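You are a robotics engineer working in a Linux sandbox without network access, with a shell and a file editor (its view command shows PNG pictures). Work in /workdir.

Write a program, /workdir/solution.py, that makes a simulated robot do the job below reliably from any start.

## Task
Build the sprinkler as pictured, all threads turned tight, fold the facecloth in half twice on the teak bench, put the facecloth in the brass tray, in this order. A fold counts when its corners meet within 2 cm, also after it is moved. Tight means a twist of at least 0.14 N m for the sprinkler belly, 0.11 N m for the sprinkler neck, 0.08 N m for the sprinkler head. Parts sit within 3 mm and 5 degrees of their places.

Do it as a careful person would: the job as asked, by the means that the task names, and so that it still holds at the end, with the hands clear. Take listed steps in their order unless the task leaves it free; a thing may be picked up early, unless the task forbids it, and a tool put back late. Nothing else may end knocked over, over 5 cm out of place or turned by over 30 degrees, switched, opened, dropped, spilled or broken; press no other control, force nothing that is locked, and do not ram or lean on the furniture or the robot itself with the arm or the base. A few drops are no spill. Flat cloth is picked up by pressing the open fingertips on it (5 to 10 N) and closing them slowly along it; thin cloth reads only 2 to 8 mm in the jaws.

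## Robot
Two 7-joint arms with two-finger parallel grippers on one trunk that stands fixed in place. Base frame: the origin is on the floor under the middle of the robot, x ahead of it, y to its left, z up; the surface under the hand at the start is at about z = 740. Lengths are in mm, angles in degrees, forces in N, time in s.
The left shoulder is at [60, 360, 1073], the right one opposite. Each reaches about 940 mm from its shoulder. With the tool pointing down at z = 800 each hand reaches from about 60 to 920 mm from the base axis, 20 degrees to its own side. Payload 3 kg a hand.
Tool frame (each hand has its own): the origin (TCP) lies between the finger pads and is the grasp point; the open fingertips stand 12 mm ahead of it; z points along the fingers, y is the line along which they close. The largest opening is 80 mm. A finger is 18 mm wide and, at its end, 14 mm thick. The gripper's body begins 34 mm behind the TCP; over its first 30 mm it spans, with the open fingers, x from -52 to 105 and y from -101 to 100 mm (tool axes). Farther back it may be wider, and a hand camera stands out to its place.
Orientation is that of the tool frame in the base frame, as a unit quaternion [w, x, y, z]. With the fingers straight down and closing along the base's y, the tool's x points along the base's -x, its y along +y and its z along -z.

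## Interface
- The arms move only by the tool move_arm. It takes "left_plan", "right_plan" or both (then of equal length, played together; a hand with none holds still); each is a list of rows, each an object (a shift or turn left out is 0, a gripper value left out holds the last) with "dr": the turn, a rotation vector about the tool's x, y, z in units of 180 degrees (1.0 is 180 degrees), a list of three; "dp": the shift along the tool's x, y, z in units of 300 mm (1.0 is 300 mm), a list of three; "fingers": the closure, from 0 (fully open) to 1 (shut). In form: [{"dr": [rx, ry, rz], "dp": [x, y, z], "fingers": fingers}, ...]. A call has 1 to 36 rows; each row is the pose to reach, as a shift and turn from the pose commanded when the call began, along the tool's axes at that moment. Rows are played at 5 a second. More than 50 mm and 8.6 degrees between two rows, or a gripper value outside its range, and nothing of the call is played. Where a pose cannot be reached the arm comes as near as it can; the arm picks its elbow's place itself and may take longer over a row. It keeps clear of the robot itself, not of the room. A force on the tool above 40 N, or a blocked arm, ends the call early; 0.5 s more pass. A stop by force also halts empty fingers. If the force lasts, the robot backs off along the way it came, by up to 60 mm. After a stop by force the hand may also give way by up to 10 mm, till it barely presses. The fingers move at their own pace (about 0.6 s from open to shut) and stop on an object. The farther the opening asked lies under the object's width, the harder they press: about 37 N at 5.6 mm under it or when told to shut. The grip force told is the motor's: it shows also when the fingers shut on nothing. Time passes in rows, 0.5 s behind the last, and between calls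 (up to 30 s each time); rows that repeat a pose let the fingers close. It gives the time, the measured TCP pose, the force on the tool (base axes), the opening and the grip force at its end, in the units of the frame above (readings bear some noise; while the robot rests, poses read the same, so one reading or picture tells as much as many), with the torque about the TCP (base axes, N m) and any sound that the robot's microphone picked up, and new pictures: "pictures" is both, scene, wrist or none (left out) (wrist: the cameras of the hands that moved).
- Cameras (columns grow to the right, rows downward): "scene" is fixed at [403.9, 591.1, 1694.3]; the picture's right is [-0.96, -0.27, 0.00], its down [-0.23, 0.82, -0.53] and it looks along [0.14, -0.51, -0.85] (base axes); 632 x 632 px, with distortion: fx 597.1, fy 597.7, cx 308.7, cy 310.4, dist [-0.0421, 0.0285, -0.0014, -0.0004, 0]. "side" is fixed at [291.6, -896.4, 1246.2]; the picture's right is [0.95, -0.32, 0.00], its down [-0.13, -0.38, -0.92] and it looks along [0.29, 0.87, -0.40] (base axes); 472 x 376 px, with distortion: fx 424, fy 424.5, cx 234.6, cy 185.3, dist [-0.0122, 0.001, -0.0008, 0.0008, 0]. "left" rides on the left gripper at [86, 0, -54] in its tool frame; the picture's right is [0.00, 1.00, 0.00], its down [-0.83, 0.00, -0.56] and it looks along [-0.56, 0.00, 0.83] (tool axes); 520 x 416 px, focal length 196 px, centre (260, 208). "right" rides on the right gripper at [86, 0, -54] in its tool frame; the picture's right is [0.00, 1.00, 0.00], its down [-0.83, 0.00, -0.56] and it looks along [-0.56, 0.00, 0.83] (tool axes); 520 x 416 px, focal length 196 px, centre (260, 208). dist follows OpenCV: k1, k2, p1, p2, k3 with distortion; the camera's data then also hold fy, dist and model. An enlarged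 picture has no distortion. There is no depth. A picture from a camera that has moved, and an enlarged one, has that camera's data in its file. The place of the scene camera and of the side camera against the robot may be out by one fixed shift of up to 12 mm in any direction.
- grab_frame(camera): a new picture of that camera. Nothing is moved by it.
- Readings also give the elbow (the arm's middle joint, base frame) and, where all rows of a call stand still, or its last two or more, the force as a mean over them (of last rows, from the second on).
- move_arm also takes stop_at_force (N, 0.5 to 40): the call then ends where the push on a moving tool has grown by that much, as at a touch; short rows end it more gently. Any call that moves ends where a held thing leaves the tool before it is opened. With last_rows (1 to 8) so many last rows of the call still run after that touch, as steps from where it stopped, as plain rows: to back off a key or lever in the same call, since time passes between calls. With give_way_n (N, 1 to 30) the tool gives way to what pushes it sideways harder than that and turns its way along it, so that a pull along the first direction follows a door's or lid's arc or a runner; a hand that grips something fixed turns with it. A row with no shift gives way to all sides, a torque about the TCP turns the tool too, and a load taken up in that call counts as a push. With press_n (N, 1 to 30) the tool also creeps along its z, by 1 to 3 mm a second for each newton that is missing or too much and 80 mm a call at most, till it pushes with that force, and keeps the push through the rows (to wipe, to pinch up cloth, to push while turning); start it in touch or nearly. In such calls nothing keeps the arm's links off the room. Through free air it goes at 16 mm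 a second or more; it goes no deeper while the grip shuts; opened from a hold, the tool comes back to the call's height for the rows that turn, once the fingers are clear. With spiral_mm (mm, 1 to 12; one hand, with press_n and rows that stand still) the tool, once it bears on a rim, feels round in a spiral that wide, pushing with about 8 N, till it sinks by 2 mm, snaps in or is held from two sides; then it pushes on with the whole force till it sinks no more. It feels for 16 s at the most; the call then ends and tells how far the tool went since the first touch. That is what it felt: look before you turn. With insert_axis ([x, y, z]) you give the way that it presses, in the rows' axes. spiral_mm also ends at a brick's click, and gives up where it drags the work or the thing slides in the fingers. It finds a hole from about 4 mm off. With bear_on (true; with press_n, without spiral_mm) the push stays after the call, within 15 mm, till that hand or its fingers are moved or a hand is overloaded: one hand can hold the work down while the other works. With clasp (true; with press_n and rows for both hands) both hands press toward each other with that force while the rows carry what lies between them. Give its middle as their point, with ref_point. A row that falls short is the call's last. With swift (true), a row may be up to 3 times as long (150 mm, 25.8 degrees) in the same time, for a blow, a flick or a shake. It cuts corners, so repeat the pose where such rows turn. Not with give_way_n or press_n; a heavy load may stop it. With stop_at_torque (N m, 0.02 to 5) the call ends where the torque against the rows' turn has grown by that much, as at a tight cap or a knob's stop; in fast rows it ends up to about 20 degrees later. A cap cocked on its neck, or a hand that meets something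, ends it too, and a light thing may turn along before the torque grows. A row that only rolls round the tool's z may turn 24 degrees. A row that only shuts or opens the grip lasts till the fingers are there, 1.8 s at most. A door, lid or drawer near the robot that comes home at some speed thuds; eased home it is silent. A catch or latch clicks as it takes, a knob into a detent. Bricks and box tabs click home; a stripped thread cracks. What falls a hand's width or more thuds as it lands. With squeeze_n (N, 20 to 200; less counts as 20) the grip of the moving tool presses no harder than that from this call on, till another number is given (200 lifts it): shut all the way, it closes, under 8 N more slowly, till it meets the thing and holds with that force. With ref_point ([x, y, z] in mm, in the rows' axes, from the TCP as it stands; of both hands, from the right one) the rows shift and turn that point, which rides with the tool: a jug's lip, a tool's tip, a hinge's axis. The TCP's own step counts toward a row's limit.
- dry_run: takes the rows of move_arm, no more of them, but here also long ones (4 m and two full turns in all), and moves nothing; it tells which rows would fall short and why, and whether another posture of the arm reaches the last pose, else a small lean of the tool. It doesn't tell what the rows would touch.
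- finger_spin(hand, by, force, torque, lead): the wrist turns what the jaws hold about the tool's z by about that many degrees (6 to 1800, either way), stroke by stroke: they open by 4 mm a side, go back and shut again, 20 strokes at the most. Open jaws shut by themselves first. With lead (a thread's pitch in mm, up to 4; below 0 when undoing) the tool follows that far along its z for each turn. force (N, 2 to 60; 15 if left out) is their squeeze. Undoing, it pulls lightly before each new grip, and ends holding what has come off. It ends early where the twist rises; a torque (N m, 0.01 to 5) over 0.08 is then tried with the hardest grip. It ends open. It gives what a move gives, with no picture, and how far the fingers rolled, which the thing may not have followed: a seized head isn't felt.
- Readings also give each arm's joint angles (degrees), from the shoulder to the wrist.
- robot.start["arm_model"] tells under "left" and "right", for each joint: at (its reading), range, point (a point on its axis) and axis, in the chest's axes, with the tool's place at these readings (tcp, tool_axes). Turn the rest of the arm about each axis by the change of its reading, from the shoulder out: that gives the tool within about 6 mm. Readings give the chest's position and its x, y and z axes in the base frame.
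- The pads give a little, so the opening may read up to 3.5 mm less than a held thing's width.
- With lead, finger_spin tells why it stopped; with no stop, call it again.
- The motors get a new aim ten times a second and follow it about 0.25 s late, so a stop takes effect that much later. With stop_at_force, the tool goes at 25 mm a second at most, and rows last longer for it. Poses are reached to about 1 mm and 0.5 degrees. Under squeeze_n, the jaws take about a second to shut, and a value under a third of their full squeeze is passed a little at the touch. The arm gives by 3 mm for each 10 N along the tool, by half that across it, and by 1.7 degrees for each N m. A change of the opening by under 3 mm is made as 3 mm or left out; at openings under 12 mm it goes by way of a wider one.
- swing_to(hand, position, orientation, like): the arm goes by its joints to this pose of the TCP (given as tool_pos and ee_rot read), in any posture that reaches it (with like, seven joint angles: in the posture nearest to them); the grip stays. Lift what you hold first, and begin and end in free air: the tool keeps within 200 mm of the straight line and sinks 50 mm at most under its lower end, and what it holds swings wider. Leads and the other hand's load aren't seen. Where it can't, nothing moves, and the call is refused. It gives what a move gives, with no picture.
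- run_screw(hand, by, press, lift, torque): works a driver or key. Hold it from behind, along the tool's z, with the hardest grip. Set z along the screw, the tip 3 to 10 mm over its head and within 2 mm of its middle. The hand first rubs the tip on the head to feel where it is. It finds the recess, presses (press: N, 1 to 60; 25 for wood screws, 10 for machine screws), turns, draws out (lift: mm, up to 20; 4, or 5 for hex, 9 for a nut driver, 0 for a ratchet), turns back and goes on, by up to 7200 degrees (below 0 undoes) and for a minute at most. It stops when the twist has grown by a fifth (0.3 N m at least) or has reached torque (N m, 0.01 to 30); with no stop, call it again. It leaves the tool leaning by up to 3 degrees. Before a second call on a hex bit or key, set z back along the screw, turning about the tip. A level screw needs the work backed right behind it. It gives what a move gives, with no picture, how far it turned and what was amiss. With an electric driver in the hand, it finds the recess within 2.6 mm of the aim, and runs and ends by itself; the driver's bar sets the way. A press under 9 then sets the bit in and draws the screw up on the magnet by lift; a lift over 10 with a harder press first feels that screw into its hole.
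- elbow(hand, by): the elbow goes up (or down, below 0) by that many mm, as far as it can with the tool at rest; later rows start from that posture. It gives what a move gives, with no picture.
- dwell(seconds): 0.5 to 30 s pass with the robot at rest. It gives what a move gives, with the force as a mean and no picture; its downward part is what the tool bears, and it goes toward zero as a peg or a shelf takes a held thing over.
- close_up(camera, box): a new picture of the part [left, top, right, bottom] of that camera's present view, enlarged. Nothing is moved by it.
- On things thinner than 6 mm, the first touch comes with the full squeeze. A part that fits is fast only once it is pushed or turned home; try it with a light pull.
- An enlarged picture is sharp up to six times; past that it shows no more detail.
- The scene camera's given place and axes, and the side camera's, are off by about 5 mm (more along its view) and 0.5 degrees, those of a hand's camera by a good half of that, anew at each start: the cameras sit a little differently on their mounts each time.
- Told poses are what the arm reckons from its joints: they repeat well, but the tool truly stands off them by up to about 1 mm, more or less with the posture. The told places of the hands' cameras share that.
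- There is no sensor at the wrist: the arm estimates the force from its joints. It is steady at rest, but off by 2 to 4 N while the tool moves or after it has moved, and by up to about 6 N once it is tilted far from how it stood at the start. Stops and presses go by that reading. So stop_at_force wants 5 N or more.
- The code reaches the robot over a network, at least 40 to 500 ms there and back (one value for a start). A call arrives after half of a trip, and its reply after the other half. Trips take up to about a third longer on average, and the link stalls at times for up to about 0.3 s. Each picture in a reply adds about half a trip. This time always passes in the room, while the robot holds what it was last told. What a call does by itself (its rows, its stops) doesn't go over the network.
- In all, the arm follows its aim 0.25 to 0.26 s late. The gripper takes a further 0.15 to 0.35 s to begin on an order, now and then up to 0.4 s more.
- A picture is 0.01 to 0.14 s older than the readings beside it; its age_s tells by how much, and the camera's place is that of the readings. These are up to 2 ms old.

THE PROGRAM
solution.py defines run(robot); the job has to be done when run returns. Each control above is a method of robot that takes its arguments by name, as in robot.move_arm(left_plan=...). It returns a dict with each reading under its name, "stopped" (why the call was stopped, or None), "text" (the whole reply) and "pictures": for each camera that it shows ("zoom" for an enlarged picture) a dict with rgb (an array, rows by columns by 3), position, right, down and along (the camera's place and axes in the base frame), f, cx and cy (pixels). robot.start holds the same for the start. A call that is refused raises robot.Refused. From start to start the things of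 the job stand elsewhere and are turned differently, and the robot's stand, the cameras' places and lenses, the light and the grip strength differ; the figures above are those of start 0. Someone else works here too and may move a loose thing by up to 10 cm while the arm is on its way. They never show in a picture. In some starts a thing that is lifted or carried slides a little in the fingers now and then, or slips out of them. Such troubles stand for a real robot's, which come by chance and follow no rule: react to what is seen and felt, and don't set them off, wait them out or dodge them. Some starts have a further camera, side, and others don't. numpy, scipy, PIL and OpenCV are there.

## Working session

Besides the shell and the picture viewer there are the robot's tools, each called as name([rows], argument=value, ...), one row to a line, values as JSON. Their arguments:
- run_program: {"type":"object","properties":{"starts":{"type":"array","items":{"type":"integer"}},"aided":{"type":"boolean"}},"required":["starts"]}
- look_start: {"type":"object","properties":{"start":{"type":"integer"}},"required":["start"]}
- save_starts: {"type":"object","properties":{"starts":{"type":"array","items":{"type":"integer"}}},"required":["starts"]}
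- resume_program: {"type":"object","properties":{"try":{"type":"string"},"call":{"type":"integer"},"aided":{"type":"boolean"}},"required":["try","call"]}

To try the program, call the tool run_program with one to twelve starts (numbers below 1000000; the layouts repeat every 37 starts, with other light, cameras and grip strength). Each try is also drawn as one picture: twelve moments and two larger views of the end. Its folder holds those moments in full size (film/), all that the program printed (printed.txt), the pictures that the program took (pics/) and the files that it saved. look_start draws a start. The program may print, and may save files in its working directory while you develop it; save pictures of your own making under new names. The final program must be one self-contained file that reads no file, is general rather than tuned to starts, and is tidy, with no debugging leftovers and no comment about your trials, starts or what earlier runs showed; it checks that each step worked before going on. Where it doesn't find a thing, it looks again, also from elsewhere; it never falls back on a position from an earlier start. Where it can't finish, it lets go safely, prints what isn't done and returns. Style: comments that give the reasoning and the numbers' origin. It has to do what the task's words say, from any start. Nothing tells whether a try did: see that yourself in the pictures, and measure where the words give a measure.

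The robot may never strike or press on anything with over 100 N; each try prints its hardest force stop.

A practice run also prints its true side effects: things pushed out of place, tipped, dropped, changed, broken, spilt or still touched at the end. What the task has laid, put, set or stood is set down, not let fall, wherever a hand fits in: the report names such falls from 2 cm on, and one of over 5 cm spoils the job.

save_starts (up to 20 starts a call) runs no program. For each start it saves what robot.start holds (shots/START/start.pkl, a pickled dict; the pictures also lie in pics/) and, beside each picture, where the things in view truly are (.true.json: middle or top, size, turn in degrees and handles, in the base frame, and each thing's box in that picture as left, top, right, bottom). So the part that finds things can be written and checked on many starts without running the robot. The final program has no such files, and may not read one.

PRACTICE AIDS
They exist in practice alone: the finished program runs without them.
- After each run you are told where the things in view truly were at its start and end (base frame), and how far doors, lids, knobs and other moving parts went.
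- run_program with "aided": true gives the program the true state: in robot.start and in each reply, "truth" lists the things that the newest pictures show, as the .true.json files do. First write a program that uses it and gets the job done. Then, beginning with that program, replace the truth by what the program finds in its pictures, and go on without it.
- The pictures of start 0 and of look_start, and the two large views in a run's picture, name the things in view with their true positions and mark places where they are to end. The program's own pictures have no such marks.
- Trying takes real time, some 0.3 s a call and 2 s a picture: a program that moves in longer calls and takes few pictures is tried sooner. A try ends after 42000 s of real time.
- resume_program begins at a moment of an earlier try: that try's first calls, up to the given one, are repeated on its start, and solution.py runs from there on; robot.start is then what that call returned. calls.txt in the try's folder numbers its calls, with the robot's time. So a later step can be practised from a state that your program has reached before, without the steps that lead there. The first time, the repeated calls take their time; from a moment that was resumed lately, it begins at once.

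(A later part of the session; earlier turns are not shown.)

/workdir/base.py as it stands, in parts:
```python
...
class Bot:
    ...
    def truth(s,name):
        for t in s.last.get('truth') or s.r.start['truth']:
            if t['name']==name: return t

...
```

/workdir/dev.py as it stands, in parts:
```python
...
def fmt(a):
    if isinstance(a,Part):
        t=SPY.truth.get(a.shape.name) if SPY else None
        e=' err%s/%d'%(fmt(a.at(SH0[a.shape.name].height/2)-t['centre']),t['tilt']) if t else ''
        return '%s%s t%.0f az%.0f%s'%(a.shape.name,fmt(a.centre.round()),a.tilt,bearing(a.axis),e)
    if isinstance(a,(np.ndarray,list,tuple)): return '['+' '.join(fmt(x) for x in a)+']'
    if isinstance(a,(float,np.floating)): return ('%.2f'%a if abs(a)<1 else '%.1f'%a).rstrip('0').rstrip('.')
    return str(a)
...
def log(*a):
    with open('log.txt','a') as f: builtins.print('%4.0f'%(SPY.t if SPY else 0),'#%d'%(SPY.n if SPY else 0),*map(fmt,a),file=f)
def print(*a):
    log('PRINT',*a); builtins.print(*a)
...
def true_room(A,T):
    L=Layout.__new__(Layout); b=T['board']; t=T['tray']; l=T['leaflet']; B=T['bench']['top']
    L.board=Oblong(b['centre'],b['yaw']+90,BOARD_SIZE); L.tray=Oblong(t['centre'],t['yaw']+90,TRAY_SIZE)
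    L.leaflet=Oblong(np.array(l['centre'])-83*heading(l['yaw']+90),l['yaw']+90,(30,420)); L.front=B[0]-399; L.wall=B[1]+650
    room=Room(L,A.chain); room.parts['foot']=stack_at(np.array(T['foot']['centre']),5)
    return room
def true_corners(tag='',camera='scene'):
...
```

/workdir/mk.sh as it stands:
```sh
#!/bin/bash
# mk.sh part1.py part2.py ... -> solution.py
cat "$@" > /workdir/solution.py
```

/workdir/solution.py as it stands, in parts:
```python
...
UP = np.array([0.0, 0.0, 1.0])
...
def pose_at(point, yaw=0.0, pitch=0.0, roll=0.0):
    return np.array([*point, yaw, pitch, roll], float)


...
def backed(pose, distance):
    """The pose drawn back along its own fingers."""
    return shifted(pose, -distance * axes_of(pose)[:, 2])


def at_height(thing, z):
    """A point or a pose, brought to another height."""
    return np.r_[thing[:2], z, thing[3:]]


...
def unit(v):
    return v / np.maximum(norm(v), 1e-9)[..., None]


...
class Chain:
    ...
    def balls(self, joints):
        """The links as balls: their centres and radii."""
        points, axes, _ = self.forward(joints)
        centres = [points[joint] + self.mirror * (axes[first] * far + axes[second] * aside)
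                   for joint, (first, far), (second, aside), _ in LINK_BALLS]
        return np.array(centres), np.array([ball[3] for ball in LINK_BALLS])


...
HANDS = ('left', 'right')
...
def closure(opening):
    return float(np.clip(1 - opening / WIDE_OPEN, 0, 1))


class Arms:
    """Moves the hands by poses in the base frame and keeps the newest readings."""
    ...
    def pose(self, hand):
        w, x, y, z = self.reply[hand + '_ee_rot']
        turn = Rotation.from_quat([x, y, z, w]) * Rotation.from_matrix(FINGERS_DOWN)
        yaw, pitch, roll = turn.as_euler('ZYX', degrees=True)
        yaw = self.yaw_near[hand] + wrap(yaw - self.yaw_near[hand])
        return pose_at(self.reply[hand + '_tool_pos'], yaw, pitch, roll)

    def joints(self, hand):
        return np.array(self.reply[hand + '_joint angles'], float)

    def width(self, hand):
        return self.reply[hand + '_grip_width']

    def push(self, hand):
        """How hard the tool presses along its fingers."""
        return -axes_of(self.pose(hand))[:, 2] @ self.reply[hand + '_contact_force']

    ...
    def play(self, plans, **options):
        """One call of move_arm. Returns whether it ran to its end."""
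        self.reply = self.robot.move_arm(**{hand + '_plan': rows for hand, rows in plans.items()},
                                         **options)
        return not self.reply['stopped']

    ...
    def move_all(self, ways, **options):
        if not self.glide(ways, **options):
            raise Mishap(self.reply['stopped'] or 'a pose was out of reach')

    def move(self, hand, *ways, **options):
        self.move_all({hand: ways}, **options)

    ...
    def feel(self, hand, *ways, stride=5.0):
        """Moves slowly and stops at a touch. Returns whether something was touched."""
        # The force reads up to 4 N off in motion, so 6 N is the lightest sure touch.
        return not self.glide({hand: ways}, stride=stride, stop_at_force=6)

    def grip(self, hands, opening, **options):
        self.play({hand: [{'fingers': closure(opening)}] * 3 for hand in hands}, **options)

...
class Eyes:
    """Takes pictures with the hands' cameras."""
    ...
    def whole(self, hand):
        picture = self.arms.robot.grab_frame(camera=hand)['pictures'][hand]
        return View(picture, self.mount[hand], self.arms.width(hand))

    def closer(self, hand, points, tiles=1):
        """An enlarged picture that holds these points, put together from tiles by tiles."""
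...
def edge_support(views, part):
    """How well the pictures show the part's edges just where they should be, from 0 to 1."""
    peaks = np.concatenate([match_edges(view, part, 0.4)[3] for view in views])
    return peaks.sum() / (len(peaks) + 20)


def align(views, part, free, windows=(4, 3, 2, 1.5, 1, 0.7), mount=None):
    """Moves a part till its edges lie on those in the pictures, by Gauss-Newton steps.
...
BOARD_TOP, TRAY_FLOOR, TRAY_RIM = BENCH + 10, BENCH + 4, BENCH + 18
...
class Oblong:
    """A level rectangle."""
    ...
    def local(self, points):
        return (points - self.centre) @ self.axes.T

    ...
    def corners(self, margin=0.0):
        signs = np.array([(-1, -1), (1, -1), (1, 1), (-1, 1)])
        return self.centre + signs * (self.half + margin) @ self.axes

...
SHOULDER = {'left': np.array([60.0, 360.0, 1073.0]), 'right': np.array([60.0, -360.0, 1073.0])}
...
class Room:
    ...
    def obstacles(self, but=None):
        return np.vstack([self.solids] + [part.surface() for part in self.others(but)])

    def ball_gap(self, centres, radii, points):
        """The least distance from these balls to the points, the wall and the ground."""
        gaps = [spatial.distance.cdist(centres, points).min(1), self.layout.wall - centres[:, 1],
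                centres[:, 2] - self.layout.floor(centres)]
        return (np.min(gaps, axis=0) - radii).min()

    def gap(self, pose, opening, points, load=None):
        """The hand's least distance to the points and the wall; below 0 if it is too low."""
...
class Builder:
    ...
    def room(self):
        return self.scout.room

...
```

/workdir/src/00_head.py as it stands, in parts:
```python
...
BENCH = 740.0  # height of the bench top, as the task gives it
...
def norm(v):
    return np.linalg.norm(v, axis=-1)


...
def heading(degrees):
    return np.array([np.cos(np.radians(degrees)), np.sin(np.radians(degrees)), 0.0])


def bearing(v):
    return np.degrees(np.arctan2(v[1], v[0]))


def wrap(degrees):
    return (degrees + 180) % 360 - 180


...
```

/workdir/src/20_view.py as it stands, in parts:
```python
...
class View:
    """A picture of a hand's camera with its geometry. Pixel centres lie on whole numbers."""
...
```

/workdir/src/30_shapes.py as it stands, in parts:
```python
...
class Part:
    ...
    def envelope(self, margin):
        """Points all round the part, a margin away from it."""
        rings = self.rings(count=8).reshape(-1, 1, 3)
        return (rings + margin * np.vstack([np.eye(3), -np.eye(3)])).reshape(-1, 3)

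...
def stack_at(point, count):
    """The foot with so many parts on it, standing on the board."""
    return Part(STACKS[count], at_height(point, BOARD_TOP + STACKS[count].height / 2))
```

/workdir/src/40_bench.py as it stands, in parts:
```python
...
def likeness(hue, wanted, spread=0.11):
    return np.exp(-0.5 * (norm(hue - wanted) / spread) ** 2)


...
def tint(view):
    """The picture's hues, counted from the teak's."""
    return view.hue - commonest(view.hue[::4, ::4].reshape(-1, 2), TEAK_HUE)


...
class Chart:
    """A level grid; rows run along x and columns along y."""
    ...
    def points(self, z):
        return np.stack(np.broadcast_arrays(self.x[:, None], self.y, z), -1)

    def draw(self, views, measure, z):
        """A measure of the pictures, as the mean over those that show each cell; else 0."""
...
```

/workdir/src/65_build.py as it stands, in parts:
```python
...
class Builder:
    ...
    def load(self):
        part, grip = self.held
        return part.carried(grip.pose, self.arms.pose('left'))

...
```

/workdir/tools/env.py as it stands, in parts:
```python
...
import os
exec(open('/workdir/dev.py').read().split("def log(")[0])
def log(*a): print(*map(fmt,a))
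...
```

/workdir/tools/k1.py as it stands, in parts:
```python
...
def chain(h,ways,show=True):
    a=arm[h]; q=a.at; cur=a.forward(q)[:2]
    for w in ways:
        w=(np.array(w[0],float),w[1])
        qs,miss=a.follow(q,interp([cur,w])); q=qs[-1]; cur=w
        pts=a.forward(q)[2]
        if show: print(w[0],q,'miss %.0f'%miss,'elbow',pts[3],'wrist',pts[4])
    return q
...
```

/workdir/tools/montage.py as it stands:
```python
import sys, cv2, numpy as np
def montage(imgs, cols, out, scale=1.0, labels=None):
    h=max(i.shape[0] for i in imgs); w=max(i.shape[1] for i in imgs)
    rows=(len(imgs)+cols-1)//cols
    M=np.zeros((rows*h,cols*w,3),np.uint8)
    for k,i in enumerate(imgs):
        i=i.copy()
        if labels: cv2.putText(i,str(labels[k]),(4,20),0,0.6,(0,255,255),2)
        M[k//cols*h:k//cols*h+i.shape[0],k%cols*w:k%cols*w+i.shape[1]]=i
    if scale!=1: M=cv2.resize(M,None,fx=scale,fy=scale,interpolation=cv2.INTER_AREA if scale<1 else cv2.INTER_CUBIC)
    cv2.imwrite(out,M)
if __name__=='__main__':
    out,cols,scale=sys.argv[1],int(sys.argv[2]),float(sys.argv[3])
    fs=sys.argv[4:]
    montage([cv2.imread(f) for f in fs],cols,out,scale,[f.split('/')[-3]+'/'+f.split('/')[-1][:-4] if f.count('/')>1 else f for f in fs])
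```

View /workdir/v/a.png

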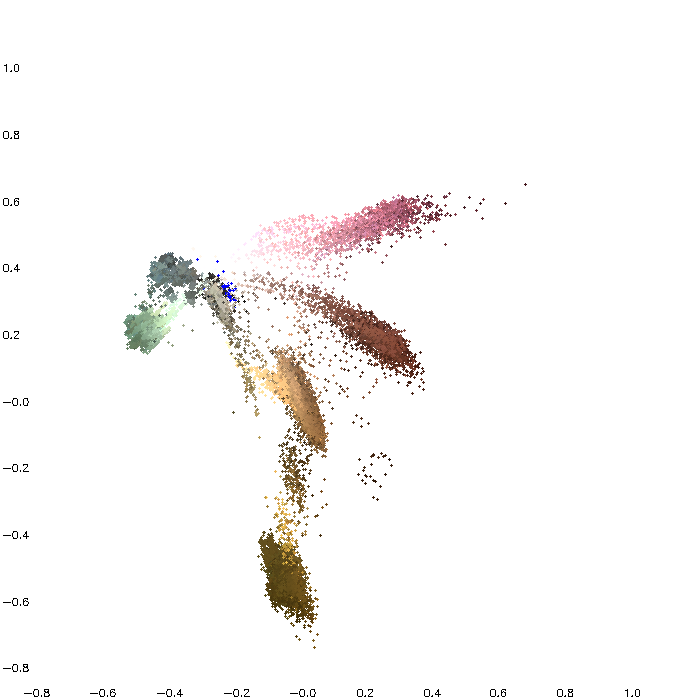

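```bash
cd /workdir && tail -13 runs/027_start5/log.txt | cut -c1-170; cat > src/70_cloth.py <<'E'


# ---------------------------------------------------------------- the facecloth in pictures
CLOTH_LONG, CLOTH_SHORT = 400.0, 280.0
CLOTH_LEVEL = BENCH + 3  # the middle of one layer, which is 5 thick
HEM_HUE = np.array([-0.22, 0.33])

Corner = namedtuple('Corner', 'tip way clear')  # `way` is the bearing that the tip points along


def cloth_measure(view):
    """Above 0 on the cloth, pink or white; below 0 on teak, brass, the floor and the green table."""
    red, blue = tint(view).transpose(2, 0, 1)
    return np.clip(np.minimum(blue - 0.22 - 0.55 * np.maximum(red + 0.1, 0), red + 0.36) / 0.08, -1, 1)


def find_corner(views, around, reach, ways, white=0.0):
    """The clearest right angle in the outline of cloth that lies flat on the bench.

    `white` is the weight given to a white hem in the corner: a fold can look like a corner too.
    """
    chart = Chart(around - reach - 45, around + reach + 45, 1.5)
    drawn = chart.draw(views, cloth_measure, CLOTH_LEVEL)
    hem = chart.draw(views, lambda view: likeness(tint(view), HEM_HUE), CLOTH_LEVEL)
    near = Chart([-45] * 2, [46] * 2, 1.5).points(0.0)
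    allowed = norm(chart.points(0.0)[..., :2] - around[:2]) < reach
    best = Corner(around, 0.0, -1.0)
    for way in ways:
        outside = (near @ np.transpose([heading(way - 45), heading(way + 45)])).max(-1)
        weight = np.abs(outside) * np.exp(-0.5 * ((outside / 3.5) ** 2 + (norm(near) / 22) ** 2))
        inner, outer = (np.float32(part / part.sum()) for part in (weight * (outside < 0), weight * (outside > 0)))
        clear = cv2.filter2D(drawn, -1, (inner - outer) / 2)
        score = allowed * (clear + white * cv2.filter2D(hem, -1, inner)) / (1 + white / 2)
        i, j = np.unravel_index(score.argmax(), score.shape)
        if score[i, j] > best.clear:
            best = Corner(np.array([chart.x[i], chart.y[j], BENCH]), way, score[i, j])
    return best
E
python3 - <<'E'
exec(open('/workdir/tools/env.py').read())
for k in range(37):
    st=pickle.load(open(f'/workdir/shots/{k}/start.pkl','rb'))
    v=View(st['pictures']['right'],np.zeros(6),80)
    T=json.load(open(f'/workdir/shots/{k}/pics/000_right.true.json'))['things']; t=[x for x in T if x['name']=='facecloth'][0]; c=np.array(t['own_corners'],float)
    t0=time.time(); r=find_corner([v],np.array(t['centre']),150,range(-180,180,6),white=0.5)
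    print(k,fmt((r.tip-c[1])[:2].round()),round(wrap(r.way-bearing(c[1]-c[3]))),round(float(r.clear),2),end=' | ')
print(time.time()-t0)
E
```

```text
  File "solution.py", line 1645, in run
    try: f(R)
         ~^^^
  File "solution.py", line 1727, in run
    A.move('right',pose_at(tc+UP*260,ta+90),opening=80); C=true_corners('tray','right')
    ~~~~~~^^^^^^^^^^^^^^^^^^^^^^^^^^^^^^^^^^^^^^^^^^^^^
  File "solution.py", line 224, in move
    self.move_all({hand: ways}, **options)
    ~~~~~~~~~~~~~^^^^^^^^^^^^^^^^^^^^^^^^^
  File "solution.py", line 221, in move_all
    raise Mishap(self.reply['stopped'] or 'a pose was out of reach')
<run_path>.Mishap: a pose was out of reach

0 [6 0] 6 0.9 | 1 [6 -1] 1 0.95 | 2 [2 1] 2 0.82 | 3 [4 -2] 2 1.0 | 4 [2 2] 1 0.95 | 5 [3 2] 2 1.01 | 6 [-2 -0] 1 0.94 | 7 [7 2] -1 0.95 | 8 [4 -1] 1 0.94 | 9 [3 -1] 1 0.91 | 10 [-1 -2] 4 0.96 | 11 [2 -1] 3 1.0 | 12 [2 1] 5 0.97 | 13 [5 -0] -2 0.96 | 14 [5 -2] 1 1.02 | 15 [2 -4] 6 1.01 | 16 [5 2] 1 0.96 | 17 [3 1] -4 0.92 | 18 [4 2] 4 0.88 | 19 [5 2] 1 0.99 | 20 [-1 -2] 4 0.93 | 21 [4 -3] -1 0.92 | 22 [0 4] 3 0.95 | 23 [2 -0] 0 1.0 | 24 [2 -0] 5 0.93 | 25 [2 2] 6 1.0 | 26 [0 -2] 2 1.03 | 27 [4 2] 1 1.0 | 28 [-0 2] 4 0.94 | 29 [2 5] 7 0.98 | 30 [2 -5] -1 0.95 | 31 [4 2] 5 1.0 | 32 [2 -4] 1 0.98 | 33 [4 2] 3 0.97 | 34 [4 -3] 0 0.95 | 35 [1 3] 5 0.95 | 36 [0 -1] 0 0.94 | 0.30940985679626465
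```

```bash
cd /workdir && cat >> dev.py <<'E'
def layout_index(T):
    import json
    best=[]
    for k in range(37):
        for cam in ('scene','right','left'):
            t=[x for x in json.load(open(f'/workdir/shots/{k}/pics/000_{cam}.true.json'))['things'] if x['name']=='facecloth']
            if t: best.append((norm(np.array(t[0]['centre'])-T['facecloth']['centre']),k)); break
    return min(best)[1]
E
python3 - <<'E'
import json
out=[]
for k in range(37):
    t=[x for x in json.load(open(f'/workdir/shots/{k}/pics/000_right.true.json'))['things'] if x['name']=='facecloth'][0]; out.append([int(v) for v in t['own_corners'][1][:2]+t['own_corners'][3][:2]])
s=open('/workdir/dev.py').read().split('def layout_index')[0]
open('/workdir/dev.py','w').write(s+"HEAPS=np.array(%s)\ndef layout_index(C): return int(norm(HEAPS-np.r_[C[1][:2],C[3][:2]]).argmin())\n"%str(out).replace(' ',''))
E
cat > e9.py <<'E'
PARK={h:pose_at(SHOULDER[h]+[530,0,20]) for h in HANDS}
def pinch(A,hand,pose,opening=36,press=7):
    A.move(hand,at_height(pose,800),opening=opening)
    A.feel(hand,at_height(pose,BENCH+8))
    z=A.pose(hand)[2]
    A.play({hand:[{'fingers':closure(opening)}]*3},press_n=press)
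    z2=A.pose(hand)[2]
    A.play({hand:[{'fingers':f} for f in np.linspace(closure(opening),1,8).tolist()+[1]*4]},press_n=press)
    log('pinched',hand,z-BENCH,z2-BENCH,A.pose(hand)[2]-BENCH,'w',A.width(hand))
def box(p,r): return Oblong(at_height(p[:3],BENCH),0,(2*r,2*r)).corners()
def calib(A,E,hand,foot):
    views=[]; spot=at_height(foot.centre+([-60,-230,0] if hand=='right' else [-60,150,0]),1040); b=bearing(foot.centre-spot)
    for d in (-25,25):
        A.move(hand,pose_at(spot,b+d)); views.append(E.closer(hand,foot.envelope(18)))
    m=np.zeros(6); align(views,foot,(0,0,0,0),(12,8,6,4,3,2,1.5,1,0.7,0.7),m); E.mount[hand]=m
    log('mount',hand,m[:3],np.degrees(m[3:]),edge_support(views,foot)); A.move(hand,PARK[hand])
@guarded
def run(R):
    A=Arms(R); E=Eyes(A); room=true_room(A,R.truth); L=room.layout; x0=L.front; yR=L.wall-1297
    pts=room.obstacles()
    def gaps(tag): log('  gaps',tag,*[(round(room.ball_gap(*A.chain[h].balls(A.joints(h)),pts)),round(room.gap(A.pose(h),A.width(h),pts))) for h in HANDS],A.joints('left').round(),A.joints('right').round())
    C=true_corners('start'); k=layout_index(C); V=VARIANTS[STARTS.index(k)]; log('layout',k,V)
    foot=stack_at(np.array(R.truth['foot']['centre']),0)
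    A.move_all({h:[PARK[h]] for h in HANDS})
    for h in HANDS: calib(A,E,h,foot)
    A.move('right',pose_at((x0+200,yR+170,1060),0,10)); v=E.whole('right')
    c=find_corner([v],np.array([x0+330,yR+150,BENCH]),260,range(-180,180,6),white=0.5)
    A.move('right',pose_at(c.tip+UP*170,c.way-90))
    c=find_corner([E.closer('right',box(c.tip,60))],c.tip,20,c.way+np.arange(-15,16,3)); log('corner',c.tip-C[1],c.way,c.clear)
    b=c.way; pinch(A,'right',pose_at(c.tip-19*heading(b),b-90))
    P=np.array([x0+200,yR+160,1330]); cen=c.tip-110*heading(b)
    A.move('right',pose_at(at_height(cen,1000),b-90),pose_at(P,-60),stride=25)
    u=heading(-90)
    A.move('left',pose_at(P-u*330-UP*250,-60),pose_at(P-u*290-UP*290,-90,-55)); gaps('look')
    frame=P+np.array([[x,0,z] for x in (-150,150) for z in (-140,-540)])
    for yaw in range(-60,151,30):
        A.move('right',pose_at(P,yaw),turn=6); R.dwell(seconds=1.0); E.closer('left',frame); C=np.array(R.truth['facecloth']['own_corners'],float)
        if yaw in(-60,150): log('hang',yaw,((C-P)@Rotation.from_euler('z',yaw,degrees=True).as_matrix()).round())
    yaw=150+wrap(90-bearing(C[2]-P)); yaw-=360*(yaw>225); yaw=np.clip(yaw,-95,190)
    A.move('right',pose_at(P,yaw),turn=6); R.dwell(seconds=1.5); C=true_corners('turned %d'%yaw,'left')
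    g=pose_at(C[2]+u*8+UP*14,-90,-80)
    A.move('left',backed(g,100),opening=48); E.whole('left'); gaps('before')
    A.move('left',g,stride=20); A.grip(['left'],0); A.grip(['left'],0); log('left w',A.width('left'))
    eh=-20; e=heading(eh); s=heading(eh-90)
    a=np.array([x0+80,0,BENCH]); a[1]=min(q[1]-(q[0]-a[0])*np.tan(np.radians(eh)) for q in L.tray.corners())-45
    log('A',a,'yR',yR)
    def lay(a,bb,pts,**kw):
        e=unit(bb-a); eh=bearing(e); s=heading(eh-90)
        A.move_all({'left':[pose_at(a+s*q[0]+UP*q[1],eh,0,-q[2] if len(q)>2 else 0) for q in pts],'right':[pose_at(bb+s*q[0]+UP*q[1],eh+180) for q in pts]},**kw)
    a1,b1=a+e*25,a+e*370
    A.move_all({'left':[pose_at(g[:3]+UP*80-u*100,-70,-45),pose_at(a1-s*40+UP*320,eh)],'right':[pose_at(P-UP*130+[60,0,0],(yaw+160)/2),pose_at(b1-s*40+UP*320,eh+180)]},stride=25,turn=6)
    R.dwell(seconds=1); true_corners('stretched','left'); E.whole('right'); gaps('stretched')
    lay(a1,b1,[(-30,300),(30,250),(110,130,12),(105,45,12)],stride=15); gaps('laid')
    A.grip(HANDS,36); lay(a1,b1,[(95,60,12),(60,170)],stride=20)
    def tails(a,bb,C):
        out=[]
        for h,p,w,t in (('left',a,135,C[3]),('right',bb,45,C[0])):
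            c=find_corner([E.closer(h,box(p,100))],p,60,eh+w+np.arange(-30,31,3)); out.append(c.tip)
            log('  tail',h,[(c.tip-p)@e,(c.tip-p)@s],'err',[(c.tip-t)@e,(c.tip-t)@s,t[2]-BENCH],c.way-eh-w,c.clear)
            if norm((c.tip-t)[:2])>10: out[-1]=at_height(t,BENCH)
        return out
    C=true_corners('pass1','left'); ta,tb=tails(a,a+e*400,C); e1=unit(tb-ta); y1=bearing(e1); s1=heading(y1-90); span=norm(tb-ta)-28; log('span',span+28)
    lay(ta+e1*14,tb-e1*14,[(17,100)],opening=36)
    pinch(A,'left',pose_at(ta+e1*14+s1*17,y1)); pinch(A,'right',pose_at(tb-e1*14+s1*17,y1+180))
    lay(ta+e1*15,tb-e1*15,[(40,60),(60,200)],stride=20)
    a1=a+e*14; b1=a1+e*(span-2); lay(a1,b1,[(-40,310)],stride=20)
    R.dwell(seconds=1); true_corners('hung','left'); E.whole('right')
    lay(a1,b1,[(-30,285),(30,235),(105,130,12)],stride=15); gaps('far')
    C=true_corners('tail','left'); C=C[[3,0,1,2]][[0,1,2,3]][[2,1,3,0]] if False else C
    ta,tb=tails(a,a+e*400,C[[1,0,3,2]]); e1=unit(tb-ta); y1=bearing(e1); s1=heading(y1-90); m=(ta+tb)/2
    a1,b1=m-e1*(span/2-1),m+e1*(span/2-1); so,h=V['rel']
    lay(a1,b1,[(so+25,65),(so,h+12),(so,h)],stride=10); gaps('down')
    C=true_corners('placed','left'); E.whole('right'); log('push',A.push('left'),A.push('right'))
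    A.play({hd:[{'fingers':f} for f in np.linspace(1,closure(36),5).tolist()+[closure(36)]*2] for hd in HANDS})
    lay(a1,b1,[(so,60),(so,170)],stride=15)
    C=true_corners('fold1','left'); E.whole('right'); log('ERR1',[(C[3]-C[2])@e1,(C[3]-C[2])@s1,(C[0]-C[1])@e1,(C[0]-C[1])@s1])
    A.move('left',pose_at(at_height(a1,1090),y1),PARK['left'])
    mid=m+s1*70
    A.move('right',pose_at(mid+UP*250,y1+90),opening=80); E.whole('right')
    far=at_height((C[0]+C[1])/2,BENCH); near=at_height((C[2]+C[3])/2,BENCH); so,inset,op=V['f2']; far=far+s1*so; near=near+s1*so; Y=y1+90
    A.move('right',pose_at(far+UP*150,Y)); pinch(A,'right',pose_at(far-e1*inset,Y),op)
    A.move('right',*[pose_at(q,Y) for q in (far-e1*45+UP*60,(far+near)/2+UP*165)],stride=12); true_corners('mid','right')
    A.move('right',*[pose_at(q,Y) for q in (near+e1*65+UP*75,near+e1*(inset+10)+UP*36)],stride=12); true_corners('placed','right')
    A.grip(['right'],op+14); A.move('right',pose_at(near+e1*(inset+5)+UP*70,Y),pose_at(near+e1*inset+UP*120,Y),stride=12)
    A.move('right',pose_at(near+e1*100+UP*230,Y),opening=80); C=true_corners('fold2','right')
    log('ERR2',[[(c-C[2])@e1,(c-C[2])@s1] for c in C],spatial.distance.pdist(C[:,:2]).max())
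    so,inset,op=V['tr']; near=at_height(C.mean(0)+s1*so,BENCH)
    A.move('right',pose_at(near+UP*150,Y)); pinch(A,'right',pose_at(near+e1*inset,Y),op); hz=A.pose('right')[2]-BENCH
    A.move('right',pose_at(near+e1*50+UP*60,Y),pose_at(near+e1*150+UP*260,Y),stride=12); true_corners('lifted','right')
    ty=L.tray.yaw; t=heading(ty); tc=at_height(L.tray.centre,TRAY_FLOOR)+heading(ty+90)*(72-so)
    A.move('right',*[pose_at(q,ty+90) for q in (tc+t*125+UP*260,tc+t*125+UP*225,tc+t*85+UP*175,tc-t*(70-inset)+UP*65,tc-t*(98-inset)+UP*(hz+6))],stride=12); gaps('tray')
    A.play({'right':[{'fingers':f} for f in np.linspace(0.85,closure(op),5).tolist()+[closure(op)]*2]})
    A.move('right',pose_at(tc-t*(98-inset)+UP*130,ty+90),stride=12)
    A.move('right',pose_at(tc+UP*230,ty+90),opening=80); C=true_corners('tray','right')
    log('ERR3',L.tray.local(C).round(),spatial.distance.pdist(C[:,:2]).max())
STARTS=[28,5,10,11,23,35,2,3,24,34,12,16]
VARIANTS=[dict(rel=[(26,26),(17,20)][i%2],f2=[(30,17,36),(50,17,36),(70,17,36),(45,30,32)][(i//2)%4 if i<8 else i%4],tr=[(40,18,40),(40,32,36),(68,32,36)][i%3]) for i in range(12)]
E
sed -i "s/; C=C\[\[3,0,1,2\]\].* if False else C//" e9.py; ./mk.sh src/*.py dev.py e9.py; python3 -c "
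import ast;ast.parse(open('/workdir/solution.py').read())"; grep -n "def stack_at" -A8 src/30_shapes.py
```

```text
188:def stack_at(point, count):
189-    """The foot with so many parts on it, standing on the board."""
190-    return Part(STACKS[count], at_height(point, BOARD_TOP + STACKS[count].height / 2))
```

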